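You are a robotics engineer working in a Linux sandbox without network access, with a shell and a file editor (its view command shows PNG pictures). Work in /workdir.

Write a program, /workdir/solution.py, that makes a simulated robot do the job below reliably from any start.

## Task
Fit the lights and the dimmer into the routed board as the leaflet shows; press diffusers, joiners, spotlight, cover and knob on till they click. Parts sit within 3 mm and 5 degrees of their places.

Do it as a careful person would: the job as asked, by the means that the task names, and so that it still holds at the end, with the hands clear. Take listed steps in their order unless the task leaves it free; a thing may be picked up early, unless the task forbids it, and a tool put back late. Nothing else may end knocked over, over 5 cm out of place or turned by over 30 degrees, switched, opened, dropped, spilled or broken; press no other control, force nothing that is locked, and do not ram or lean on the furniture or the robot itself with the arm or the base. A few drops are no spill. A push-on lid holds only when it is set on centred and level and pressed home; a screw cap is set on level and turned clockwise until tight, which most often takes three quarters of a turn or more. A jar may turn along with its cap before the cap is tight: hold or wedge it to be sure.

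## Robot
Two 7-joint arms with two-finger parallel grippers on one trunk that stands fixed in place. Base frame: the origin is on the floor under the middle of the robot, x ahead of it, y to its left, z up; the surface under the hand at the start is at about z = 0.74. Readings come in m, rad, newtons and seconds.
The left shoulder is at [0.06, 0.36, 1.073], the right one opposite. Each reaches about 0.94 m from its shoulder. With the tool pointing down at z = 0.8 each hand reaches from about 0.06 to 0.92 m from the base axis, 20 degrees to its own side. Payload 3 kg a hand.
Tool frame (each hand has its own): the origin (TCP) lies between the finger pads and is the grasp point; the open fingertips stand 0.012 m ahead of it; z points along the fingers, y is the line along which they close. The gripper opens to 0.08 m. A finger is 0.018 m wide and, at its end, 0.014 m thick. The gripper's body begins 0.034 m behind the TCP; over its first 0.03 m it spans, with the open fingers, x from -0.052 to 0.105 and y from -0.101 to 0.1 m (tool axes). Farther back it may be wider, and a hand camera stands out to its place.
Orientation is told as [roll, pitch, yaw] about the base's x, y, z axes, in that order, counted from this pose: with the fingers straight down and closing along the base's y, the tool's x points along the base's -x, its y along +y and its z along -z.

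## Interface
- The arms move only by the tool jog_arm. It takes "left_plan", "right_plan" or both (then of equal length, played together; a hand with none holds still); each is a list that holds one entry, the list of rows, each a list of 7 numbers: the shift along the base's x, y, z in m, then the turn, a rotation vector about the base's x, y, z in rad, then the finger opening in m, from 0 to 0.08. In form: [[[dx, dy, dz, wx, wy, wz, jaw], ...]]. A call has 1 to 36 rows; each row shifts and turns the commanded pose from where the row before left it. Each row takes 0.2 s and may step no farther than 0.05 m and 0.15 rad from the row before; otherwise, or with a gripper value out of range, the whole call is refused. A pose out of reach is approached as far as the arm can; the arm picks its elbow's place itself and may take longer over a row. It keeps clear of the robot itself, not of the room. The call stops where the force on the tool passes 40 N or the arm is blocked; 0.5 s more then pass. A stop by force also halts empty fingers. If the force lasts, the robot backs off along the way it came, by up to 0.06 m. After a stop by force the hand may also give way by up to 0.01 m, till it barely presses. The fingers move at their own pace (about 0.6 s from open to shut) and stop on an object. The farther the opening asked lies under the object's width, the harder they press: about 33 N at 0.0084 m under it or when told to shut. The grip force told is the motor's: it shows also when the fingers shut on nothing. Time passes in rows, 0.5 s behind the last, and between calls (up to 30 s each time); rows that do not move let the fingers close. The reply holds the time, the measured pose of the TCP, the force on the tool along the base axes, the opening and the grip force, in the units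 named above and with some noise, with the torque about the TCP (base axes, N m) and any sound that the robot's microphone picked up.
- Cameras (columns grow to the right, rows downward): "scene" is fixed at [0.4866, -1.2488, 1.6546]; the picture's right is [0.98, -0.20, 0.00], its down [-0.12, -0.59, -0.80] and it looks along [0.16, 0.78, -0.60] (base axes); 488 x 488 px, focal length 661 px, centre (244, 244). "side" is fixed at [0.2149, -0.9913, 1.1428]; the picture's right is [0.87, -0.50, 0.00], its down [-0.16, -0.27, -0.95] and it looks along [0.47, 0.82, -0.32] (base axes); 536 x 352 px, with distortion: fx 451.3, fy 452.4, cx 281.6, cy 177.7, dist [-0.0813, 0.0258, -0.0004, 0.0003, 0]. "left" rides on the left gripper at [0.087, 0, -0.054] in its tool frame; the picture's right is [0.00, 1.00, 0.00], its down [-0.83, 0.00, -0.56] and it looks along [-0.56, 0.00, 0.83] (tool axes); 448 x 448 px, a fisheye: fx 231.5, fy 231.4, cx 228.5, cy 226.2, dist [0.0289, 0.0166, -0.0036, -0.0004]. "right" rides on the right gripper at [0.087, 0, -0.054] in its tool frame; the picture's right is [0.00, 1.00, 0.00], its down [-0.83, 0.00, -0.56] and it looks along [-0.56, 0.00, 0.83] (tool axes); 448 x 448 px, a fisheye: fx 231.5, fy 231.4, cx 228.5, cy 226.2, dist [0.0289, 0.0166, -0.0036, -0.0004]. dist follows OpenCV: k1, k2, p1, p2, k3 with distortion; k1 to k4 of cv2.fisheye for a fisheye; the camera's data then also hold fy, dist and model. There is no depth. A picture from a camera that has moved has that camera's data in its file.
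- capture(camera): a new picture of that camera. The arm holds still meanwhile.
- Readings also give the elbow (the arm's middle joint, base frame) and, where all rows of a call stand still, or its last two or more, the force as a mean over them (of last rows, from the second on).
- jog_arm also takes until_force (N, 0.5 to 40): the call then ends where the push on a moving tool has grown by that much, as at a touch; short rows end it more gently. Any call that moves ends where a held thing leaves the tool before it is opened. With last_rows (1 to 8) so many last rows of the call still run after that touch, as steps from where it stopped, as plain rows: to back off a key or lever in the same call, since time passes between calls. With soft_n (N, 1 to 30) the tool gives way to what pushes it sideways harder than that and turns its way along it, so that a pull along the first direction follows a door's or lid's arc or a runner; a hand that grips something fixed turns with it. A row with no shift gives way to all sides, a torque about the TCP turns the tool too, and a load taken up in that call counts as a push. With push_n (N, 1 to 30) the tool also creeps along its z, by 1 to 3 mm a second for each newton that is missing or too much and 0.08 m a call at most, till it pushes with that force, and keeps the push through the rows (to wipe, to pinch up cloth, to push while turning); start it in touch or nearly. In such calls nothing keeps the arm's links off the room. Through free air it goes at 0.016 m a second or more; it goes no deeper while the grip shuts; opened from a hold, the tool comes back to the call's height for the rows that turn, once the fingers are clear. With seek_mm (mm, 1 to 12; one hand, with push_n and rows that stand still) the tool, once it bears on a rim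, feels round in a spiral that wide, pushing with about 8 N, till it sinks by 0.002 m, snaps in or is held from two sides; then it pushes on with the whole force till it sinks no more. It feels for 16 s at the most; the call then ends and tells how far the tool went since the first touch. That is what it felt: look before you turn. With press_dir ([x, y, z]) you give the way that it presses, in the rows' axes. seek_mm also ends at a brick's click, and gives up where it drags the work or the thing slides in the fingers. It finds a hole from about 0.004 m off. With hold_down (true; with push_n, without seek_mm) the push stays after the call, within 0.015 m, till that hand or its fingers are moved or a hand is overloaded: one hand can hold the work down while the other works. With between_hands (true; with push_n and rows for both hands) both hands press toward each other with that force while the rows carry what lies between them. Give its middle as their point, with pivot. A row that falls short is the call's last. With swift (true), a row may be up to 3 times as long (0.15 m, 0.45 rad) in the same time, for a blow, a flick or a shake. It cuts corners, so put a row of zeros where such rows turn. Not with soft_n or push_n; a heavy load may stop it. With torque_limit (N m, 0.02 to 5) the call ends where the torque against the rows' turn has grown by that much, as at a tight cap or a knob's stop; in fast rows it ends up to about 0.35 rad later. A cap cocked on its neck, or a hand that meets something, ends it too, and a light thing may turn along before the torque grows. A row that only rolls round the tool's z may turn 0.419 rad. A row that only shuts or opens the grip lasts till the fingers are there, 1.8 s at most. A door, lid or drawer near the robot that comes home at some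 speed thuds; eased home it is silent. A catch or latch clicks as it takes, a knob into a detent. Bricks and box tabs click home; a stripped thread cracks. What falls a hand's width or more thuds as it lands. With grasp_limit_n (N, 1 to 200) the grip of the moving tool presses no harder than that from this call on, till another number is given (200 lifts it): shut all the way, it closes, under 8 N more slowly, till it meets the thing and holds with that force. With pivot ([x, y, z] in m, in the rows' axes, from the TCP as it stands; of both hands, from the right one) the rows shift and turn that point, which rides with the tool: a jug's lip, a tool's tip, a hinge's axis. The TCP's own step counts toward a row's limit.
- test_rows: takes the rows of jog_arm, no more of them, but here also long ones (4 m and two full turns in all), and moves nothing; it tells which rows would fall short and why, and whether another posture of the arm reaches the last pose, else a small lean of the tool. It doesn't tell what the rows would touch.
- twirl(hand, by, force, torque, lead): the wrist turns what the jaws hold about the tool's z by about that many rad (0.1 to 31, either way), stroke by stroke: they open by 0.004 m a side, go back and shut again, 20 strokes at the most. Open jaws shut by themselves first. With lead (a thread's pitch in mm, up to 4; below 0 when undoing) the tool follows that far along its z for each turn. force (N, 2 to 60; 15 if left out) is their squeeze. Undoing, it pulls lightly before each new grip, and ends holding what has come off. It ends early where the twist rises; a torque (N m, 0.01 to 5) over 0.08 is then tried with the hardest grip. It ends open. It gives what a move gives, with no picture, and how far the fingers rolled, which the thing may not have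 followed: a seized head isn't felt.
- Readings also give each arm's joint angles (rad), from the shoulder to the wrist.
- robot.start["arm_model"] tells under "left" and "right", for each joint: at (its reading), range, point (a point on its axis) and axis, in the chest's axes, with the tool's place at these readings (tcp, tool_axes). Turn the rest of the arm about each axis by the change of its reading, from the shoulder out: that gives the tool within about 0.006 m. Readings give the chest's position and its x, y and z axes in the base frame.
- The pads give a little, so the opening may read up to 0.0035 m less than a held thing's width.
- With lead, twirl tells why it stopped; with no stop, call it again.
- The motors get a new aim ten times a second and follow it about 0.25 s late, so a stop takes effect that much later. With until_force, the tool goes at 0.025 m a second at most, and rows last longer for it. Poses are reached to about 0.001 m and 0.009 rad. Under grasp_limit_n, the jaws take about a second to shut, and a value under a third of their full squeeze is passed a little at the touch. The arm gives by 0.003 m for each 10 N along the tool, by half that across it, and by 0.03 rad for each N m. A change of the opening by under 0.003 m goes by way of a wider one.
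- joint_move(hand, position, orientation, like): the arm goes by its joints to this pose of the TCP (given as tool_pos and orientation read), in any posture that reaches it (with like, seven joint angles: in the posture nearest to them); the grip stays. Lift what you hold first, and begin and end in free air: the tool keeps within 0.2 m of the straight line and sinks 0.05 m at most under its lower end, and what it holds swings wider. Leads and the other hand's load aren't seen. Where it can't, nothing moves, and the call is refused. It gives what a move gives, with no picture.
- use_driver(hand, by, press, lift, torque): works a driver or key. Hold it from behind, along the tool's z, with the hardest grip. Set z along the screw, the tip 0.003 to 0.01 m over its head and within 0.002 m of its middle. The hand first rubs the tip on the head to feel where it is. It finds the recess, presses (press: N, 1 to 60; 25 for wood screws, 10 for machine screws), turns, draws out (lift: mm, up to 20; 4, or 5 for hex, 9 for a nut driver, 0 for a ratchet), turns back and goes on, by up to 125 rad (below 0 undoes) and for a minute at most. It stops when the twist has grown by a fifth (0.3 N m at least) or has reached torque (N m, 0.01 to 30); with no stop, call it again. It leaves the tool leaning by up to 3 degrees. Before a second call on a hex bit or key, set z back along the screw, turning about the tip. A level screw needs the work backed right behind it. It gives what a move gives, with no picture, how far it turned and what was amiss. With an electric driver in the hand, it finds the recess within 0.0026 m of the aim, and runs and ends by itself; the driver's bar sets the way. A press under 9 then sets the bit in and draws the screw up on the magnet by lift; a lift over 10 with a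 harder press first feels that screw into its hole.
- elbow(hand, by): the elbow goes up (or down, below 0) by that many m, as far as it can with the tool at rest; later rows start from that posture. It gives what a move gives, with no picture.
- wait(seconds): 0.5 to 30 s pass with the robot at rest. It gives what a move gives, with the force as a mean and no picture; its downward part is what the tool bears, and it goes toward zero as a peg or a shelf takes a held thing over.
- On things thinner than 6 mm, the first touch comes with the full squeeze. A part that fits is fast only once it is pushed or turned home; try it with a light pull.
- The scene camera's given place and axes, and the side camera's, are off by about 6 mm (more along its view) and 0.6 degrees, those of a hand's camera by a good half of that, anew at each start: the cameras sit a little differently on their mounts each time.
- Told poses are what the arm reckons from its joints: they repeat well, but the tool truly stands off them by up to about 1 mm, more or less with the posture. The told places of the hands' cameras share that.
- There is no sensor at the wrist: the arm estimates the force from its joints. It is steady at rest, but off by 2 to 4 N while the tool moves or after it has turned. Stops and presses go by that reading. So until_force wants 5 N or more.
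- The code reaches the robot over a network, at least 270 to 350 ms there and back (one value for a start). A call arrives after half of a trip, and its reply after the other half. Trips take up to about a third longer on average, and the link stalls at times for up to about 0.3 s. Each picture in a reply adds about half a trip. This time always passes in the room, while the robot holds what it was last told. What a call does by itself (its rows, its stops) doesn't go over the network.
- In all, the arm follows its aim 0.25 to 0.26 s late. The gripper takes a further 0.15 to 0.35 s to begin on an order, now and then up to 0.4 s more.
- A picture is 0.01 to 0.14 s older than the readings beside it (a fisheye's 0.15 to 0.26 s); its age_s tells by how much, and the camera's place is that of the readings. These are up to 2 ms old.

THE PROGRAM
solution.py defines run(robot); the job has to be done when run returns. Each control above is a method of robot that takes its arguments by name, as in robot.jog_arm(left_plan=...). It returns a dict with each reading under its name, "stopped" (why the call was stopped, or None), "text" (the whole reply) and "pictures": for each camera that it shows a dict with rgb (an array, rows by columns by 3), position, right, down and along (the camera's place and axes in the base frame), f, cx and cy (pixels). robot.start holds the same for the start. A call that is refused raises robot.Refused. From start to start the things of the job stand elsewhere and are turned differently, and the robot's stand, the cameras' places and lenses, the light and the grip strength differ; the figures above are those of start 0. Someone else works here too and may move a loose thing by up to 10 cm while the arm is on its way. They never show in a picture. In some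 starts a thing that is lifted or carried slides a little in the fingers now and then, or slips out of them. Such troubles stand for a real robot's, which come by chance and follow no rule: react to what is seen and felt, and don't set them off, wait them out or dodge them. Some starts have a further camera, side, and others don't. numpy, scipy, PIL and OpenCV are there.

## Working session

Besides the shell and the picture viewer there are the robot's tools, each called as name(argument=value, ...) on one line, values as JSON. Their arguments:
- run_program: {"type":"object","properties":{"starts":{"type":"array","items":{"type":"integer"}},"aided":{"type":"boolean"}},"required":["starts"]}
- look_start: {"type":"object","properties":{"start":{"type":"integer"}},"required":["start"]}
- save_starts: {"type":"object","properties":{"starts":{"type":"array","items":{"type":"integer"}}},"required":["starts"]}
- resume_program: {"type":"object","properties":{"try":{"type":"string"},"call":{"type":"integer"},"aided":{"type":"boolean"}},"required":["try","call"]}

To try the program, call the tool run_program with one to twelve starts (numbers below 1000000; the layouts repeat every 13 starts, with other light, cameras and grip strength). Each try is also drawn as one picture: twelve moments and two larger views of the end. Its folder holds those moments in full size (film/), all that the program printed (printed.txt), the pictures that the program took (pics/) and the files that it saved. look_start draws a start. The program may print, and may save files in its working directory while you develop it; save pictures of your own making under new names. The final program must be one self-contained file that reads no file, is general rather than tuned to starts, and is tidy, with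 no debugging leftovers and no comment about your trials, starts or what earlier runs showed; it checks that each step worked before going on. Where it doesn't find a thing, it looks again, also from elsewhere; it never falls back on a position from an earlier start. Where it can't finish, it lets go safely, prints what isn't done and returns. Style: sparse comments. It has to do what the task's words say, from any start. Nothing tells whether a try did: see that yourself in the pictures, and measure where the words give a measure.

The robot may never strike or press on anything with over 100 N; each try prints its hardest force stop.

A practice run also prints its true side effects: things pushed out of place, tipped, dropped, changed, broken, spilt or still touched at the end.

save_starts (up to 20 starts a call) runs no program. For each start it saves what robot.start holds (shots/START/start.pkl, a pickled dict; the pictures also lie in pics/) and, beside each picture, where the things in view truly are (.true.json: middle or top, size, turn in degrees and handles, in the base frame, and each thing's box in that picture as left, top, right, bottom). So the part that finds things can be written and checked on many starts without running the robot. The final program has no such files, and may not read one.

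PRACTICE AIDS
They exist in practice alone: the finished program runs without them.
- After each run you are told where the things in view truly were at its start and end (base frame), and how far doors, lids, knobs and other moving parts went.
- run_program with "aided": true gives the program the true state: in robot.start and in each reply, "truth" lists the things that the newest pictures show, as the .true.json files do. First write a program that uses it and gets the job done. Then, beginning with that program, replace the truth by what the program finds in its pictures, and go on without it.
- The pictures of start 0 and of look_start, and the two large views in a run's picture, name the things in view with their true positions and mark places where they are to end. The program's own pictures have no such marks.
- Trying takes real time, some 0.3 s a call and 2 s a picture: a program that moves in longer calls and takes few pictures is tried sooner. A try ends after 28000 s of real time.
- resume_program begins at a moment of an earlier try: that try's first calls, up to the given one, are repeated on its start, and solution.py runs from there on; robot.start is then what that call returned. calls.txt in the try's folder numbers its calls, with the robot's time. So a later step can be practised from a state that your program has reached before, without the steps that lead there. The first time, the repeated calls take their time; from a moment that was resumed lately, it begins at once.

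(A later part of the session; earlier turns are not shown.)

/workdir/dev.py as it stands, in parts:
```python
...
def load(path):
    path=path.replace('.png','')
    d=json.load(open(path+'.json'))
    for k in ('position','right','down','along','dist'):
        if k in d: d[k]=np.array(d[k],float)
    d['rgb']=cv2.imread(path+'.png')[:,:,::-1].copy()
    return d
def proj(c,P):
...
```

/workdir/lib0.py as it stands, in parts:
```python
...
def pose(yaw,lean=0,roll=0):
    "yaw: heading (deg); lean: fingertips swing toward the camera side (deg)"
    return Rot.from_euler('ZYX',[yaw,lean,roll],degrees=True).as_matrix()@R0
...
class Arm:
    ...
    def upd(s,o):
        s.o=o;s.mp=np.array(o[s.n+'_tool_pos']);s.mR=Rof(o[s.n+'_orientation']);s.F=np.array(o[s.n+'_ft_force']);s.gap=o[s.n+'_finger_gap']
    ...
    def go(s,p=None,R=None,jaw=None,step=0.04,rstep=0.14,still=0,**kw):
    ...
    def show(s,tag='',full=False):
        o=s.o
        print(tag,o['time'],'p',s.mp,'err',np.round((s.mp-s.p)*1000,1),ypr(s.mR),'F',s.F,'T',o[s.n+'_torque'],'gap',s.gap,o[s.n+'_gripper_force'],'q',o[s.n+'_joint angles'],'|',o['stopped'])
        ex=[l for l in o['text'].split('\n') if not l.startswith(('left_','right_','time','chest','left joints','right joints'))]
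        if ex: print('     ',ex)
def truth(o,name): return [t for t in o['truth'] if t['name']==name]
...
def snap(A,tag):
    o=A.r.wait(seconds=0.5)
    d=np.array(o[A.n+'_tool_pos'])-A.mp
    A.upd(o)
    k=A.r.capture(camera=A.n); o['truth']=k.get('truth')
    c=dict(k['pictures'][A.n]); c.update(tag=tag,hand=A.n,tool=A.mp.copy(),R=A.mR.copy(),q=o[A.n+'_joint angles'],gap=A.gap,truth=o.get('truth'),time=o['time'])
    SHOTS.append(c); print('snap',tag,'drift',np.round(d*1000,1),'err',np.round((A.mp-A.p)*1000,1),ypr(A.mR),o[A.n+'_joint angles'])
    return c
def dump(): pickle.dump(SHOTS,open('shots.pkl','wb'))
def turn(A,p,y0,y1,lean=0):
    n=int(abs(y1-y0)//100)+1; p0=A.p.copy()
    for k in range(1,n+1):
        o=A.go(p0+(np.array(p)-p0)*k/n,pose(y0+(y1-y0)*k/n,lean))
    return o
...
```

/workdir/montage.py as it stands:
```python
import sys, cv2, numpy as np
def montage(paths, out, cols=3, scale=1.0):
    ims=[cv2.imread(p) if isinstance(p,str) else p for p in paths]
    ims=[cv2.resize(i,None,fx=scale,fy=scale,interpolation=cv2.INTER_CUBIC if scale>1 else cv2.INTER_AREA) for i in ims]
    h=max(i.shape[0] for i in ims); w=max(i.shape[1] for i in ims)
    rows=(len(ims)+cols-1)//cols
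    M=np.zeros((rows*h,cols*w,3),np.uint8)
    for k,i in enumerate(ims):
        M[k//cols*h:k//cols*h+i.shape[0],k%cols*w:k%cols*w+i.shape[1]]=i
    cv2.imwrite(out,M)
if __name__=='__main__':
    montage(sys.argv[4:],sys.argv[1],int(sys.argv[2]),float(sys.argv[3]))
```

View /workdir/v/sv.png

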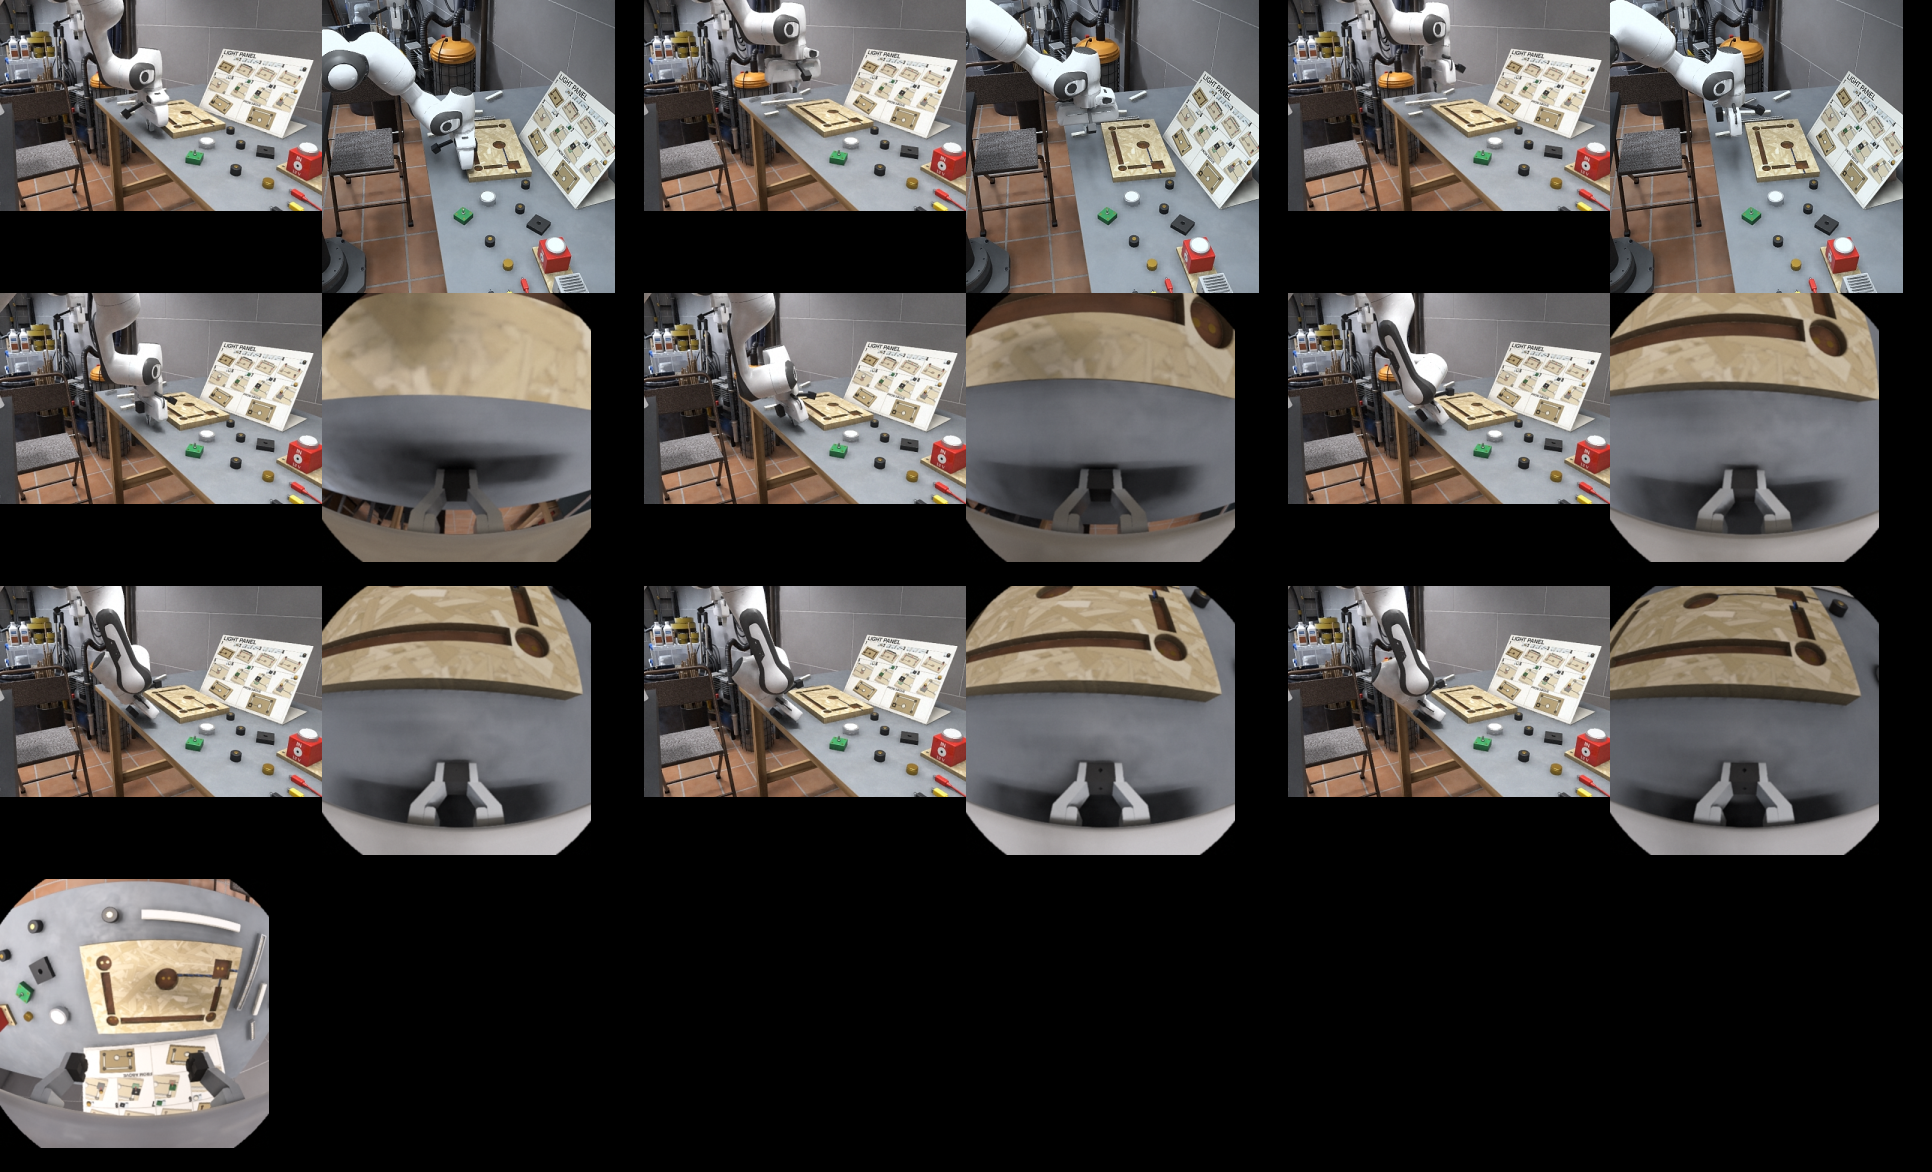

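```bash
cd /workdir && cat > fing.py <<'E'
from dev import *
S=pickle.load(open('runs/007_start7/shots.pkl','rb'))
S2=pickle.load(open('runs/008_start13/shots.pkl','rb'))
ims=[]
for c in (S[5],S[13],S2[7],S2[13]):
    y,z=np.meshgrid(np.arange(-0.08,0.08,0.0002),np.arange(0.02,-0.05,-0.0002))
    P=np.stack([np.full_like(y,0.009),y,z],-1)@c['R'].T+c['tool']
    p=proj(c,P).astype(np.float32)
    im=cv2.remap(c['rgb'],p[...,0],p[...,1],cv2.INTER_CUBIC)[:,:,::-1]
    im=((im/255.)**0.7*255).astype(np.uint8).copy()
    for k in range(0,800,50): cv2.line(im,(k,0),(k,349),(0,0,255) if k==400 else (255,200,0),1)
    for k in range(0,350,50): cv2.line(im,(0,k),(799,k),(0,0,255) if k==100 else (255,200,0),1)
    print(c['gap']); ims.append(im)
montage(ims,'v/sv.png',2,1.0)
E
python3 fing.py
```

```text
0.0
0.0529
0.08
0.08
```

View /workdir/v/sv.png

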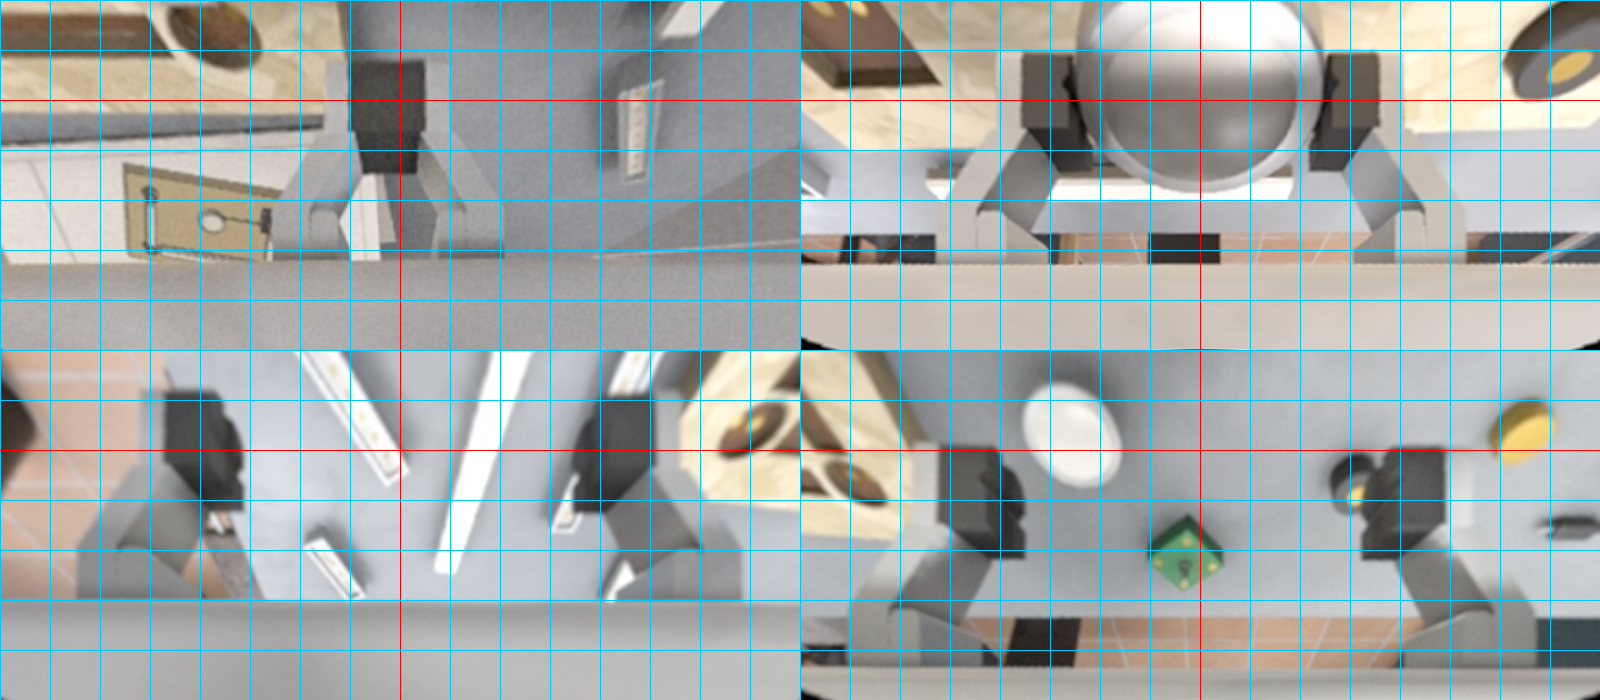

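```bash
cd /workdir && cat > exp.py <<'E'
def T(robot,name,cam='scene'):
    t=truth(robot.capture(camera=cam),name)
    return [(x['centre'],x['yaw'],x['tilt']) for x in t]
def run(robot):
    L=Arm(robot,'left');A=Arm(robot,'right')
    b=np.array(truth(robot.start,'routed board')[0]['centre'])
    L.go([0.5,0.45,1.05])
    p=b+[-0.025,0,0]; p[2]=0.764+0.012
    A.go(p+[0,0,0.06],pose(0)); A.go(p+[0,0,0.004],still=2); A.show('above')
    A.go(p+[0,0,-0.008],step=0.003,still=2); A.show('pressed')
    for k in range(3):
        A.go(A.p+[-0.03,0,0],step=0.006); A.show('drag')
    A.go(A.p+[0,0,0.05]); print('board',b,T(robot,'routed board'))
    bb=T(robot,'routed board')[0][0]
    p=np.array([bb[0]-0.11-0.02,bb[1],0.746+0.012])
    A.go(p+[0,0,0.06]);A.go(p,step=0.02)
    for k in range(3):
        A.go(A.p+[0.033,0,0],step=0.006); A.show('push')
    A.go(A.p+[-0.01,0,0]);A.go(A.p+[0,0,0.06]); print('board',T(robot,'routed board'))
    A.go([0.55,-0.4,1.0])
    m=np.array(truth(robot.start,'medium light bar')[0]['centre'])
    L.go(jaw=0.0)
    turn(L,[0.7,0.33,0.92],0,-180,10)
    le=np.radians(40); R=pose(-180,40)
    tip=R@np.array([-0.009,0,0.012])
    p=np.array([m[0],m[1],0.756])-tip
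    L.go(p+[-0.05,0,0.05],R); L.go(p+[0,0,0.02]); L.go(p+[0,0,0.005],still=2); L.show('above'); snap(L,'a')
    for k in range(4):
        L.go(L.p+[0,0,-0.003],still=2); L.show('press')
    snap(L,'b')
    for k in range(3):
        L.go(L.p+[-0.03,0,0],step=0.006); L.show('drag')
    snap(L,'c')
    L.go(L.p+[0,0,0.04]); snap(L,'d'); print('bar',m,T(robot,'medium light bar','left'))
    m=np.array(T(robot,'long diffuser','left')[0][0])
    p=np.array([m[0],m[1],0.756])-tip
    L.go(p+[0,0,0.04]); L.go(p+[0,0,0.005],still=2); L.show('above')
    for k in range(3):
        L.go(L.p+[0,0,-0.003],still=2); L.show('press')
    L.go(L.p+[-0.06,0,0],step=0.006); L.show('drag')
    L.go(L.p+[0,0,0.04]); print('diff',m,T(robot,'long diffuser','left'))
E
cat lib0.py exp.py > solution.py
```

```text
(no output)
```

run_program(starts=[34], aided=true)

```text
start 34: the program ran to its end; ended at 81 s after 51 calls; force stops 0; side effects: none; picture: runs/010_start34/film.png
truly, at the start (base frame, m): routed board middle [0.756, -0.052, 0.752], turned 86.0 degrees; long light bar middle [0.788, 0.159, 0.748], turned 2.0 degrees; medium light bar middle [0.928, 0.304, 0.748], turned 93.0 degrees; short light bar middle [0.67, 0.402, 0.748], turned -166.0 degrees; dimmer module middle [0.765, -0.272, 0.759], turned 99.0 degrees; long diffuser middle [0.76, 0.217, 0.748], turned 6.0 degrees; medium diffuser middle [0.731, 0.337, 0.748], turned -175.0 degrees; short diffuser middle [0.63, 0.344, 0.748], turned 173.0 degrees; round joiner middle [0.67, -0.421, 0.751], turned -88.0 degrees; round joiner middle [0.913, -0.464, 0.751], turned 1.0 degrees; round joiner middle [0.738, -0.421, 0.751], turned 150.0 degrees; round spotlight middle [0.812, -0.344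, 0.751], turned 3.0 degrees; dimmer cover middle [0.812, -0.422, 0.747], turned -91.0 degrees; dimmer knob middle [0.594, -0.3, 0.749], turned -129.0 degrees; black plug middle [0.658, -0.645, 0.747], turned 90.0 degrees; red plug middle [0.75, -0.625, 0.747], turned 90.0 degrees
truly, at the end (base frame, m): routed board middle [0.799, -0.047, 0.752], turned 90.0 degrees; long light bar middle [0.788, 0.159, 0.748], turned 2.0 degrees; medium light bar middle [0.838, 0.304, 0.748], turned 90.0 degrees; short light bar middle [0.67, 0.402, 0.748], turned -166.0 degrees; dimmer module middle [0.765, -0.272, 0.759], turned 99.0 degrees; long diffuser middle [0.699, 0.216, 0.748], turned 6.0 degrees; medium diffuser middle [0.731, 0.337, 0.748], turned -175.0 degrees; short diffuser middle [0.63, 0.344, 0.748], turned 173.0 degrees; round joiner middle [0.67, -0.421, 0.751], turned -88.0 degrees; round joiner middle [0.913, -0.464, 0.751], turned 1.0 degrees; round joiner middle [0.738, -0.421, 0.751], turned 150.0 degrees; round spotlight middle [0.812, -0.344, 0.751], turned 3.0 degrees; dimmer cover middle [0.812, -0.422, 0.747], turned -91.0 degrees; dimmer knob middle [0.594, -0.3, 0.749], turned -129.0 degrees; black plug middle [0.658, -0.645, 0.747], turned 90.0 degrees; yellow plug middle [0.704, -0.655, 0.747], turned 90.0 degrees
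0.021, 0.955, -0.255, 0.157, -2.869] | None
press 51.6 p [0.9263 0.3045 0.7673] err [-0.9  0.5  0.3] [-179.91   39.99    0.17] F [1.2 1.4 4.2] T [-0.36, 0.85, 0.11] gap 0.0 13.3 q [0.037, 1.346, 0.021, 0.946, -0.257, 0.157, -2.869] | None
press 53.0 p [0.9267 0.3042 0.7659] err [-0.5  0.2  1.9] [179.98  40.11   0.11] F [1.  1.3 7.4] T [-0.3, 0.78, 0.09] gap 0.0 12.6 q [0.037, 1.353, 0.019, 0.937, -0.257, 0.155, -2.868] | None
snap b drift [0. 0. 0.] err [-0.5  0.2  1.9] [179.98  40.11   0.11] [0.037, 1.353, 0.019, 0.937, -0.257, 0.155, -2.868]
drag 57.0 p [0.8966 0.304  0.765 ] err [-0.6  0.   1. ] [-179.91   40.11    0.17] F [3.2 1.2 6.7] T [-0.28, 1.04, 0.08] gap 0.0 13.0 q [0.061, 1.22, -0.033, 1.203, -0.279, 0.021, -2.803] | None
drag 59.0 p [0.8667 0.3047 0.7648] err [-0.5  0.7  0.8] [-179.91   39.99    0.17] F [ 2.2 -0.4  6.9] T [-0.07, 0.74, 0.01] gap 0.0 12.7 q [0.098, 1.127, -0.086, 1.393, -0.291, -0.079, -2.752] | None
drag 61.1 p [0.8366 0.3047 0.7649] err [-0.6  0.7  0.9] [-179.91   40.11    0.23] F [5.3 0.4 7.2] T [-0.25, 0.95, -0.09] gap 0.0 12.9 q [0.145, 1.054, -0.141, 1.557, -0.295, -0.171, -2.714] | None
snap c drift [0. 0. 0.] err [-0.6  0.7  0.9] [-179.91   39.99    0.23] [0.145, 1.054, -0.141, 1.557, -0.295, -0.169, -2.714]
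snap d drift [ 0.1  0.1 -0.4] err [-0.9  0.4  0.7] [-179.91   39.99    0.23] [0.131, 0.955, -0.124, 1.62, -0.325, -0.133, -2.709]
bar [0.928 0.304 0.748] [([0.838, 0.304, 0.748], 90.0, 0)]
above 70.3 p [0.7584 0.2176 0.7767] err [-0.8  0.6  0.7] [-179.91   39.99    0.23] F [0.7 0.1 4.1] T [-0.14, 0.76, 0.0] gap 0.0 12.8 q [0.529, 0.93, -0.386, 1.874, -0.201, -0.297, -2.532] | None
press 71.8 p [0.7582 0.2175 0.7738] err [-1.   0.5  0.8] [-179.91   39.99    0.23] F [0.8 0.4 3.7] T [-0.07, 0.81, -0.06] gap 0.0 13.1 q [0.529, 0.937, -0.386, 1.871, -0.199, -0.3, -2.531] | None
press 74.0 p [0.7583 0.2176 0.7707] err [-0.9  0.6  0.7] [-179.91   40.11    0.23] F [0.3 1.3 9.1] T [-0.15, 0.79, -0.1] gap 0.0 13.0 q [0.531, 0.946, -0.387, 1.866, -0.199, -0.305, -2.529] | None
press 75.4 p [0.7583 0.2176 0.7707] err [-0.9  0.6  3.7] [-179.91   40.22    0.23] F [-0.9  2.1 12.4] T [-0.18, 0.82, -0.11] gap 0.0 12.0 q [0.532, 0.948, -0.389, 1.866, -0.197, -0.307, -2.527] | None
drag 78.5 p [0.6981 0.2161 0.7706] err [-1.1 -0.9  3.6] [-179.91   40.34    0.4 ] F [ 2.7  0.5 14.3] T [-0.26, 0.93, 0.06] gap 0.0 12.6 q [0.668, 0.885, -0.473, 2.091, -0.15, -0.438, -2.506] | None
diff [0.76  0.217 0.748] [([0.699, 0.216, 0.748], 6.0, 0)]
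```

```bash
cd /workdir && cut -c1-190 runs/010_start34/printed.txt | head -16
```

```text
above 6.0 p [ 0.7311 -0.0519  0.78  ] err [0.1 0.1 0. ] [0. 0. 0.] F [1.  0.  1.9] T [0.22, 0.2, 0.02] gap 0.08 0.0 q [0.372, 0.983, 0.079, 1.314, -0.087, 0.846, 0.473] | None
pressed 8.3 p [ 0.7315 -0.0509  0.7763] err [0. 0. 0.] [ 0.   -0.06  0.  ] F [-4.5 -1.4 16.5] T [0.09, 0.39, -0.03] gap 0.08 0.1 q [0.374, 0.995, 0.077, 1.304, -0.087, 0.845, 0.475] | None
drag 10.3 p [ 0.7054 -0.0517  0.7765] err [ 3.9 -0.8  0.2] [ 0.   -0.57  0.  ] F [ 5.4 -0.9 12.9] T [0.07, 0.1, 0.27] gap 0.08 0.1 q [0.384, 0.909, 0.075, 1.468, -0.093, 0.759, 0.497] | None
drag 12.4 p [ 0.6762 -0.0521  0.7761] err [0. 0. 0.] [-0.11 -0.92 -0.23] F [ 7.8  0.6 11.2] T [-0.36, 0.07, -0.06] gap 0.0798 0.1 q [0.401, 0.836, 0.072, 1.613, -0.099, 0.684, 0.529] | None
drag 14.4 p [ 0.6451 -0.0519  0.7761] err [-1.1  0.2  0. ] [-0.11 -0.8  -0.29] F [ 6.3 -0.5 10. ] T [-0.09, 0.02, 0.08] gap 0.08 0.2 q [0.419, 0.766, 0.07, 1.745, -0.103, 0.623, 0.555] | Non
board [ 0.756 -0.052  0.752] [([0.711, -0.049, 0.752], 88.0, 0)]
push 21.7 p [ 0.6133 -0.049   0.7578] err [-0.7  0.  -0.2] [0. 0. 0.] F [-3.5 -0.6  1.4] T [0.22, 0.15, 0.21] gap 0.08 0.1 q [0.435, 0.75, 0.077, 1.841, -0.101, 0.555, 0.578] | None
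push 23.8 p [ 0.6461 -0.0485  0.758 ] err [-0.9  0.5  0. ] [ 0.11  0.   -0.11] F [-3.7  0.6  1.4] T [0.0, 0.17, 0.11] gap 0.08 0.1 q [0.417, 0.815, 0.075, 1.709, -0.098, 0.621, 0.548] | None
push 25.8 p [ 0.6799 -0.0493  0.7583] err [-0.1 -0.3  0.3] [0.11 0.   0.  ] F [-3.   1.6  0.7] T [-0.21, 0.05, -0.02] gap 0.08 0.0 q [0.4, 0.89, 0.075, 1.562, -0.093, 0.693, 0.517] | None
board [([0.799, -0.047, 0.752], 90.0, 0)]
above 45.4 p [0.9266 0.3042 0.7762] err [-0.6  0.2  0.2] [-179.91   39.99    0.17] F [1.7 1.7 4.6] T [-0.45, 0.8, 0.0] gap 0.0 12.4 q [0.037, 1.318, 0.021, 0.974, -0.255, 0.157, -2.869] | No
snap a drift [0.  0.  0.1] err [-0.6  0.2  0.3] [-179.91   39.99    0.17] [0.037, 1.318, 0.021, 0.974, -0.255, 0.157, -2.869]
press 48.7 p [0.9265 0.3042 0.7733] err [-0.7  0.2  0.3] [-179.91   39.99    0.17] F [1.6 1.7 4.7] T [-0.43, 0.8, 0.05] gap 0.0 12.8 q [0.037, 1.328, 0.021, 0.965, -0.255, 0.157, -2.869] | N
press 50.1 p [0.9267 0.3043 0.7706] err [-0.5  0.3  0.6] [-179.91   39.99    0.17] F [-1.3  1.3  4. ] T [-0.4, 0.56, 0.12] gap 0.0 12.4 q [0.037, 1.337, 0.021, 0.955, -0.255, 0.157, -2.869] 
press 51.6 p [0.9263 0.3045 0.7673] err [-0.9  0.5  0.3] [-179.91   39.99    0.17] F [1.2 1.4 4.2] T [-0.36, 0.85, 0.11] gap 0.0 13.3 q [0.037, 1.346, 0.021, 0.946, -0.257, 0.157, -2.869] | 
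press 53.0 p [0.9267 0.3042 0.7659] err [-0.5  0.2  1.9] [179.98  40.11   0.11] F [1.  1.3 7.4] T [-0.3, 0.78, 0.09] gap 0.0 12.6 q [0.037, 1.353, 0.019, 0.937, -0.257, 0.155, -2.868] | None
```

```bash
cd /workdir && cat > exp.py <<'E'
def run(robot):
    L=Arm(robot,'left');A=Arm(robot,'right')
    A.go([0.55,-0.3,1.15])
    def pic(tag):
        c=snap(A,tag); L.upd(A.o); c['lp']=L.mp.copy(); c['lR']=L.mR.copy(); L.show(tag)
    L.go([0.66,0.05,0.9],pose(0,0,-90),jaw=0.03)
    A.go([0.72,0.07,1.12],pose(0,0)); pic('side')
    A.go([0.75,0.09,1.08],pose(0,0)); pic('side2')
    A.go([0.55,-0.3,1.15])
    R=Rot.from_euler('y',80,degrees=True).as_matrix()@pose(0,0,-90)
    L.go([0.66,0.05,0.95],pose(0,0,-90)); L.go(R=Rot.from_euler('y',-90,degrees=True).as_matrix()@pose(0,0,-90))
    A.go([0.72,0.07,1.15],pose(0,0)); pic('back')
    dump()
E
cat lib0.py exp.py > solution.py
```

```text
(no output)
```

run_program(starts=[34], aided=true)

```text
start 34: the program ran to its end; ended at 27 s after 14 calls; force stops 0; side effects: none; picture: runs/011_start34/film.png
truly, at the start (base frame, m): routed board middle [0.756, -0.052, 0.752], turned 86.0 degrees; long light bar middle [0.788, 0.159, 0.748], turned 2.0 degrees; medium light bar middle [0.928, 0.304, 0.748], turned 93.0 degrees; short light bar middle [0.67, 0.402, 0.748], turned -166.0 degrees; dimmer module middle [0.765, -0.272, 0.759], turned 99.0 degrees; long diffuser middle [0.76, 0.217, 0.748], turned 6.0 degrees; medium diffuser middle [0.731, 0.337, 0.748], turned -175.0 degrees; short diffuser middle [0.63, 0.344, 0.748], turned 173.0 degrees; round joiner middle [0.67, -0.421, 0.751], turned -88.0 degrees; round joiner middle [0.913, -0.464, 0.751], turned 1.0 degrees; round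 joiner middle [0.738, -0.421, 0.751], turned 150.0 degrees; round spotlight middle [0.812, -0.344, 0.751], turned 3.0 degrees; dimmer cover middle [0.812, -0.422, 0.747], turned -91.0 degrees; dimmer knob middle [0.594, -0.3, 0.749], turned -129.0 degrees; black plug middle [0.658, -0.645, 0.747], turned 90.0 degrees; red plug middle [0.75, -0.625, 0.747], turned 90.0 degrees
truly, at the end (base frame, m): routed board middle [0.756, -0.052, 0.752], turned 86.0 degrees; long light bar middle [0.788, 0.159, 0.748], turned 2.0 degrees; medium light bar middle [0.928, 0.304, 0.748], turned 93.0 degrees; short light bar middle [0.67, 0.402, 0.748], turned -166.0 degrees; dimmer module middle [0.765, -0.272, 0.759], turned 99.0 degrees; long diffuser middle [0.76, 0.217, 0.748], turned 6.0 degrees; medium diffuser middle [0.731, 0.337, 0.748], turned -175.0 degrees; short diffuser middle [0.63, 0.344, 0.748], turned 173.0 degrees; round joiner middle [0.67, -0.421, 0.751], turned -88.0 degrees; round joiner middle [0.913, -0.464, 0.751], turned 1.0 degrees; round joiner middle [0.738, -0.421, 0.751], turned 150.0 degrees; round spotlight middle [0.812, -0.344, 0.751], turned 3.0 degrees; dimmer cover middle [0.812, -0.422, 0.747], turned -91.0 degrees; dimmer knob middle [0.594, -0.3, 0.749], turned -129.0 degrees; light panel leaflet middle [1.072, -0.001, 0.873], turned -76.0 degrees
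snap side drift [ 0.  -0.2 -0.1] err [ 0.  -0.2 -0.1] [0. 0. 0.] [0.503, 0.963, 0.185, 0.45, -0.154, 1.735, 0.583]
side 9.9 p [0.6598 0.0499 0.9004] err [-0.2 -0.1  0.4] [ -0.23  -0.17 -90.01] F [-0.8  1.9  3.7] T [0.78, 0.1, -0.12] gap 0.0304 0.0 q [-0.148, 0.806, 0.396, 1.784, 1.522, 1.264, -0.995] | None
snap side2 drift [0.  0.  0.2] err [0.  0.  0.2] [0. 0. 0.] [0.503, 0.965, 0.185, 0.447, -0.154, 1.735, 0.583]
side2 12.9 p [0.6598 0.0499 0.9005] err [-0.2 -0.1  0.5] [ -0.23  -0.17 -90.01] F [-1.2  0.9  4.6] T [0.89, 0.09, -0.13] gap 0.0304 0.1 q [-0.148, 0.806, 0.396, 1.784, 1.522, 1.264, -0.995] | None
snap back drift [ 0.1 -0.2 -0.8] err [ 0.1 -0.2 -0.8] [0. 0. 0.] [0.51, 0.916, 0.12, 0.461, -0.098, 1.768, 0.564]
back 26.6 p [0.6597 0.0502 0.9507] err [-0.3  0.2  0.7] [119.9  -89.99 150.26] F [-2.4  0.6  7.1] T [1.13, 0.34, 0.3] gap 0.0304 0.1 q [-0.185, 0.7, 0.438, 1.836, 1.532, 1.253, -2.505] | None
```

```bash
cd /workdir && cut -c1-220 runs/011_start34/printed.txt; cat > hand.py <<'E'
from dev import *
S=pickle.load(open('runs/011_start34/shots.pkl','rb'))
ims=[]
for c in S:
    a,z=np.meshgrid(np.arange(-0.13,0.13,0.0004),np.arange(0.03,-0.17,-0.0004))
    P=np.stack([a,0*a,z] if 'side' in c['tag'] else [0*a-0.04,a,z],-1)@c['lR'].T+c['lp']
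    p=proj(c,P).astype(np.float32)
    im=cv2.remap(c['rgb'],p[...,0],p[...,1],cv2.INTER_CUBIC)[:,:,::-1].copy()
    for k in range(25,650,50): cv2.line(im,(k,0),(k,499),(0,0,255) if k==325 else (255,200,0),1)
    for k in range(25,500,50): cv2.line(im,(0,k),(649,k),(0,0,255) if k==75 else (255,200,0),1)
    ims.append(im)
montage(ims+[c['rgb'][:,:,::-1].copy() for c in S],'v/sv.png',3,1.0)
E
python3 hand.py
```

```text
snap side drift [ 0.  -0.2 -0.1] err [ 0.  -0.2 -0.1] [0. 0. 0.] [0.503, 0.963, 0.185, 0.45, -0.154, 1.735, 0.583]
side 9.9 p [0.6598 0.0499 0.9004] err [-0.2 -0.1  0.4] [ -0.23  -0.17 -90.01] F [-0.8  1.9  3.7] T [0.78, 0.1, -0.12] gap 0.0304 0.0 q [-0.148, 0.806, 0.396, 1.784, 1.522, 1.264, -0.995] | None
snap side2 drift [0.  0.  0.2] err [0.  0.  0.2] [0. 0. 0.] [0.503, 0.965, 0.185, 0.447, -0.154, 1.735, 0.583]
side2 12.9 p [0.6598 0.0499 0.9005] err [-0.2 -0.1  0.5] [ -0.23  -0.17 -90.01] F [-1.2  0.9  4.6] T [0.89, 0.09, -0.13] gap 0.0304 0.1 q [-0.148, 0.806, 0.396, 1.784, 1.522, 1.264, -0.995] | None
snap back drift [ 0.1 -0.2 -0.8] err [ 0.1 -0.2 -0.8] [0. 0. 0.] [0.51, 0.916, 0.12, 0.461, -0.098, 1.768, 0.564]
back 26.6 p [0.6597 0.0502 0.9507] err [-0.3  0.2  0.7] [119.9  -89.99 150.26] F [-2.4  0.6  7.1] T [1.13, 0.34, 0.3] gap 0.0304 0.1 q [-0.185, 0.7, 0.438, 1.836, 1.532, 1.253, -2.505] | None
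```

View /workdir/v/sv.png

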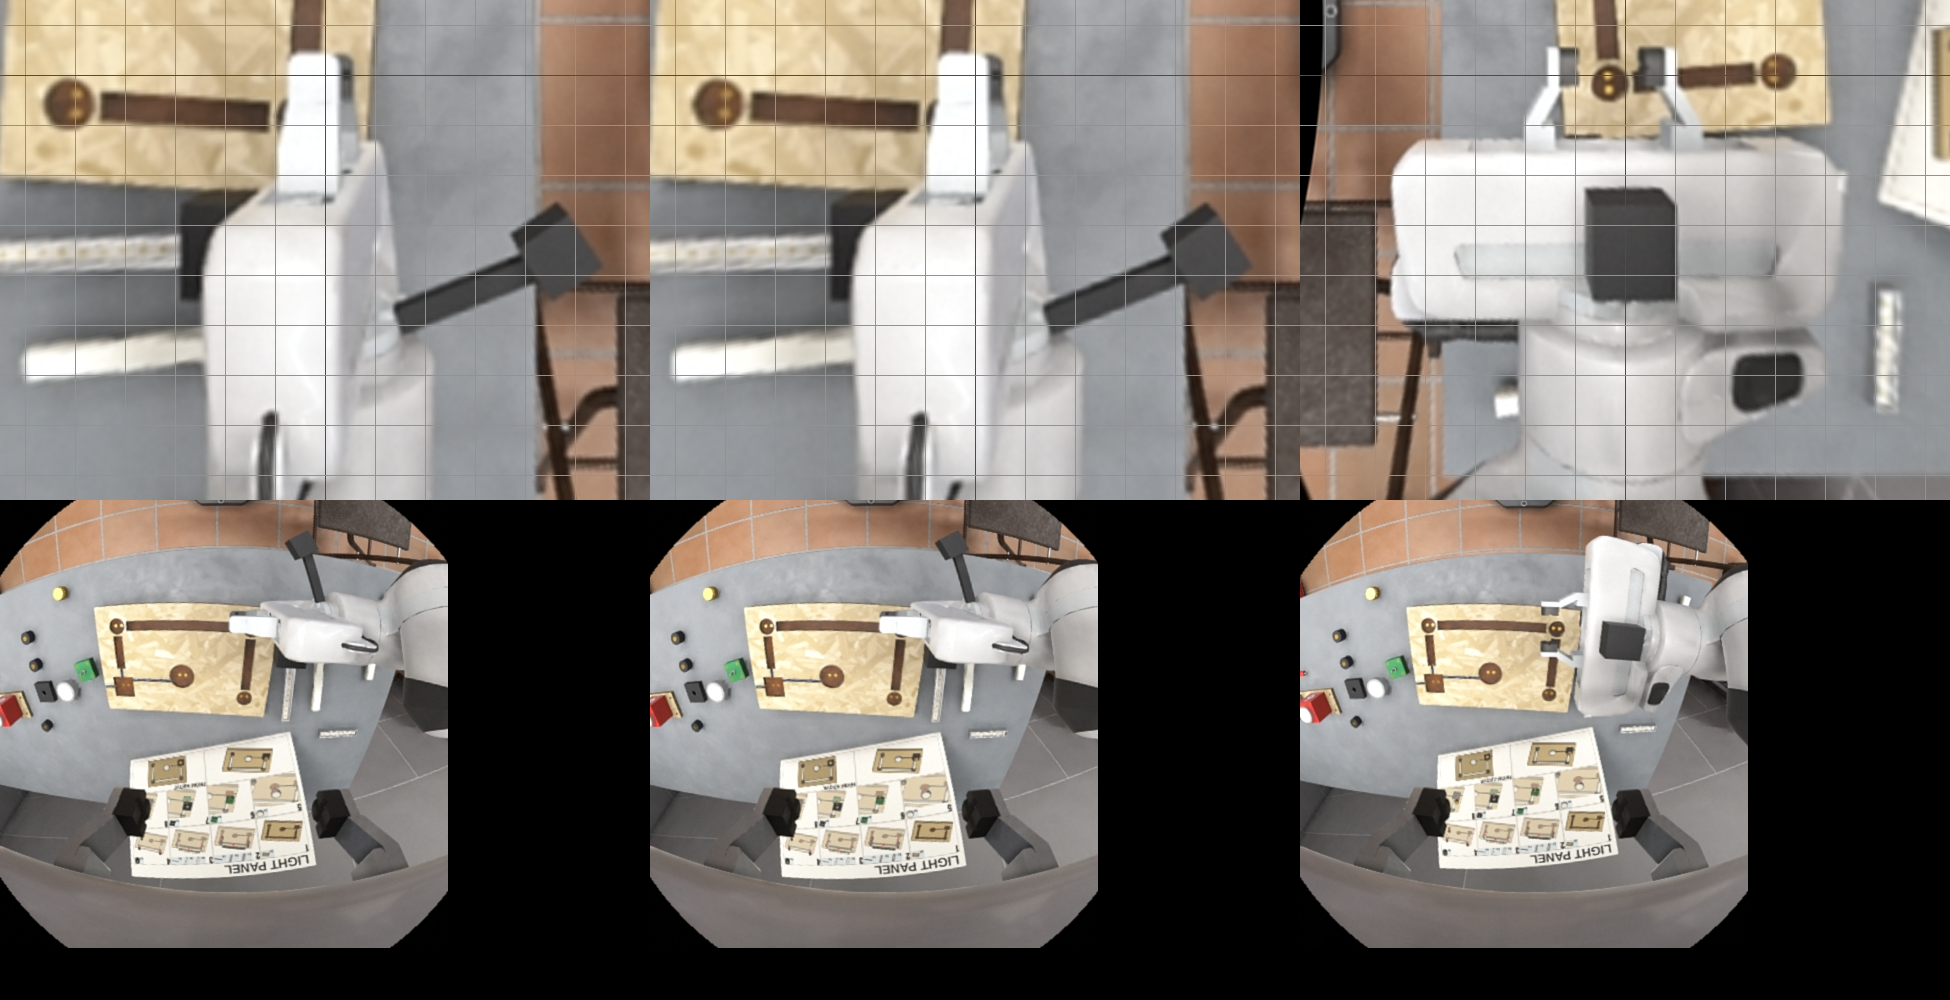

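```bash
cd /workdir && python3 - <<'E'
import pickle,numpy as np
S=pickle.load(open('runs/008_start13/shots.pkl','rb'))
c=S[4]
for k,v in c.items():
    if k not in('rgb','truth'): print(k,repr(v))
g=np.max([c['rgb'].max(2) for c in S],0)
yy,xx=np.nonzero(g<12); r=np.hypot(xx-223.5,yy-223.5); print(np.percentile(r,[0,1,5,50]))
r=np.hypot(xx-228,yy-225.7); print(np.percentile(r,[0,1,5,50]))
st=pickle.load(open('shots/3/start.pkl','rb')); print(st.keys()); print(st['arm_model']['left']); print(st['chest position'],st['chest axes'])
E
sed -n 1,12p runs/011_start34/calls.txt | cut -c1-200; python3 -c "import scipy,cv2,numpy;print(scipy.__version__,cv2.__version__,numpy.__version__)"
```

```text
position array([0.729 , 0.0509, 0.9427])
right array([ 1.e+00,  7.e-04, -6.e-04])
down array([ 0.001 , -0.8739,  0.4862])
along array([-2.000e-04, -4.862e-01, -8.739e-01])
f 231.5
cx 228.5
cy 226.2
fy 231.4
dist array([ 0.0289,  0.0166, -0.0036, -0.0004])
model 'fisheye'
age_s 0.181
tag 'survey'
hand 'left'
tool array([ 0.7296, -0.0307,  0.8801])
R array([[-1.78889327e-03,  9.99998387e-01, -1.63240134e-04],
       [ 9.95860750e-01,  1.79632583e-03,  9.08743102e-02],
       [ 9.08744568e-02,  6.93889390e-18, -9.95862357e-01]])
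gap 0.08
[270.03425709 271.04538352 273.77362897 287.23248424]
[274.84411946 275.60303699 276.65548973 287.52511193]
dict_keys(['stopped', 'text', 'time', 'left_tool_pos', 'left_orientation', 'left_ft_force', 'left_torque', 'left_finger_gap', 'left_gripper_force', 'left_joint angles', 'left_elbow', 'right_tool_pos', 'right_orientation', 'right_ft_force', 'right_torque', 'right_finger_gap', 'right_gripper_force', 'right_joint angles', 'right_elbow', 'chest position', 'chest axes', 'pictures', 'arm_model'])
{'at': [0.09913, 0.13073, 0.09442, 2.04779, -0.01518, 0.96395, 0.20193], 'range': [[-2.86234, 2.86234], [-1.72788, 1.72788], [-2.86234, 2.86234], [0.10472, 3.03687], [-2.86234, 2.86234], [-0.57596, 3.12414], [-3.64774, 2.07694]], 'point': [[0.06, 0.36, 0.0], [0.06, 0.36, 0.0], [0.101, 0.3559, 0.3133], [0.1812, 0.3401, 0.3026], [0.5366, 0.2689, 0.1513], [0.5366, 0.2689, 0.1513], [0.6228, 0.2513, 0.0442]], 'axis': [[0.0, 0.0, -1.0], [0.099, 0.9951, 0.0], [-0.1297, 0.0129, -0.9915], [0.1916, 0.9814, -0.0123], [-0.8047, 0.1642, 0.5705], [0.2001, 0.9798, 0.0002], [0.0002, -0.0003, 1.0]], 'slides': [False, False, False, False, False, False, False], 'tcp': [0.6228, 0.2513, -0.0558], 'tool_axes': [[-1.0, -0.0005, 0.0002], [-0.0005, 1.0, 0.0003], [-0.0002, 0.0003, -1.0]]}
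[0.0001, 0.0, 1.073] [[1.0, 0.0, 0.0], [0.0, 1.0, 0.0], [0.0, 0.0, 1.0]]
1 1.7 s jog_arm
2 5.1 s jog_arm
3 8.6 s jog_arm
4 9.9 s wait
5 10.3 s capture
6 11.5 s jog_arm
7 12.9 s wait
8 13.2 s capture
9 17.6 s jog_arm
10 18.8 s jog_arm
11 22.1 s jog_arm
12 25.3 s jog_arm
1.16.1 4.12.0 2.3.5
```

```bash
cd /workdir && python3 - <<'E'
from dev import *
S=pickle.load(open('runs/005_start7/shots.pkl','rb'))[20:]
ims=[]
for c in S:
    name=c['tag']
    print(name,end='; ')
for k in range(0,40,2):
    c=S[k]
    ts=[t for t in c['truth'] if t['name'] in c['tag']]
    t=min(ts,key=lambda t:np.linalg.norm(proj(c,np.array(t['centre']))-224))
    p=proj(c,np.array(t['centre'])); 
    im=cv2.getRectSubPix(c['rgb'],(124,124),(float(p[0]),float(p[1])))[:,:,::-1]
    ims.append(im)
montage(ims,'v/sv.png',5,3)
E
```

```text
long light bar; long light bar; long light bar; long light bar; short light bar; short light bar; short light bar; short light bar; dimmer module; dimmer module; dimmer module; dimmer module; long diffuser; long diffuser; long diffuser; long diffuser; medium diffuser; medium diffuser; medium diffuser; medium diffuser; short diffuser; short diffuser; short diffuser; short diffuser; round joiner; round joiner; round joiner; round joiner; round joiner; round joiner; round joiner; round joiner; round joiner; round joiner; round joiner; round joiner; dimmer cover; dimmer cover; dimmer cover; dimmer cover; 
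```

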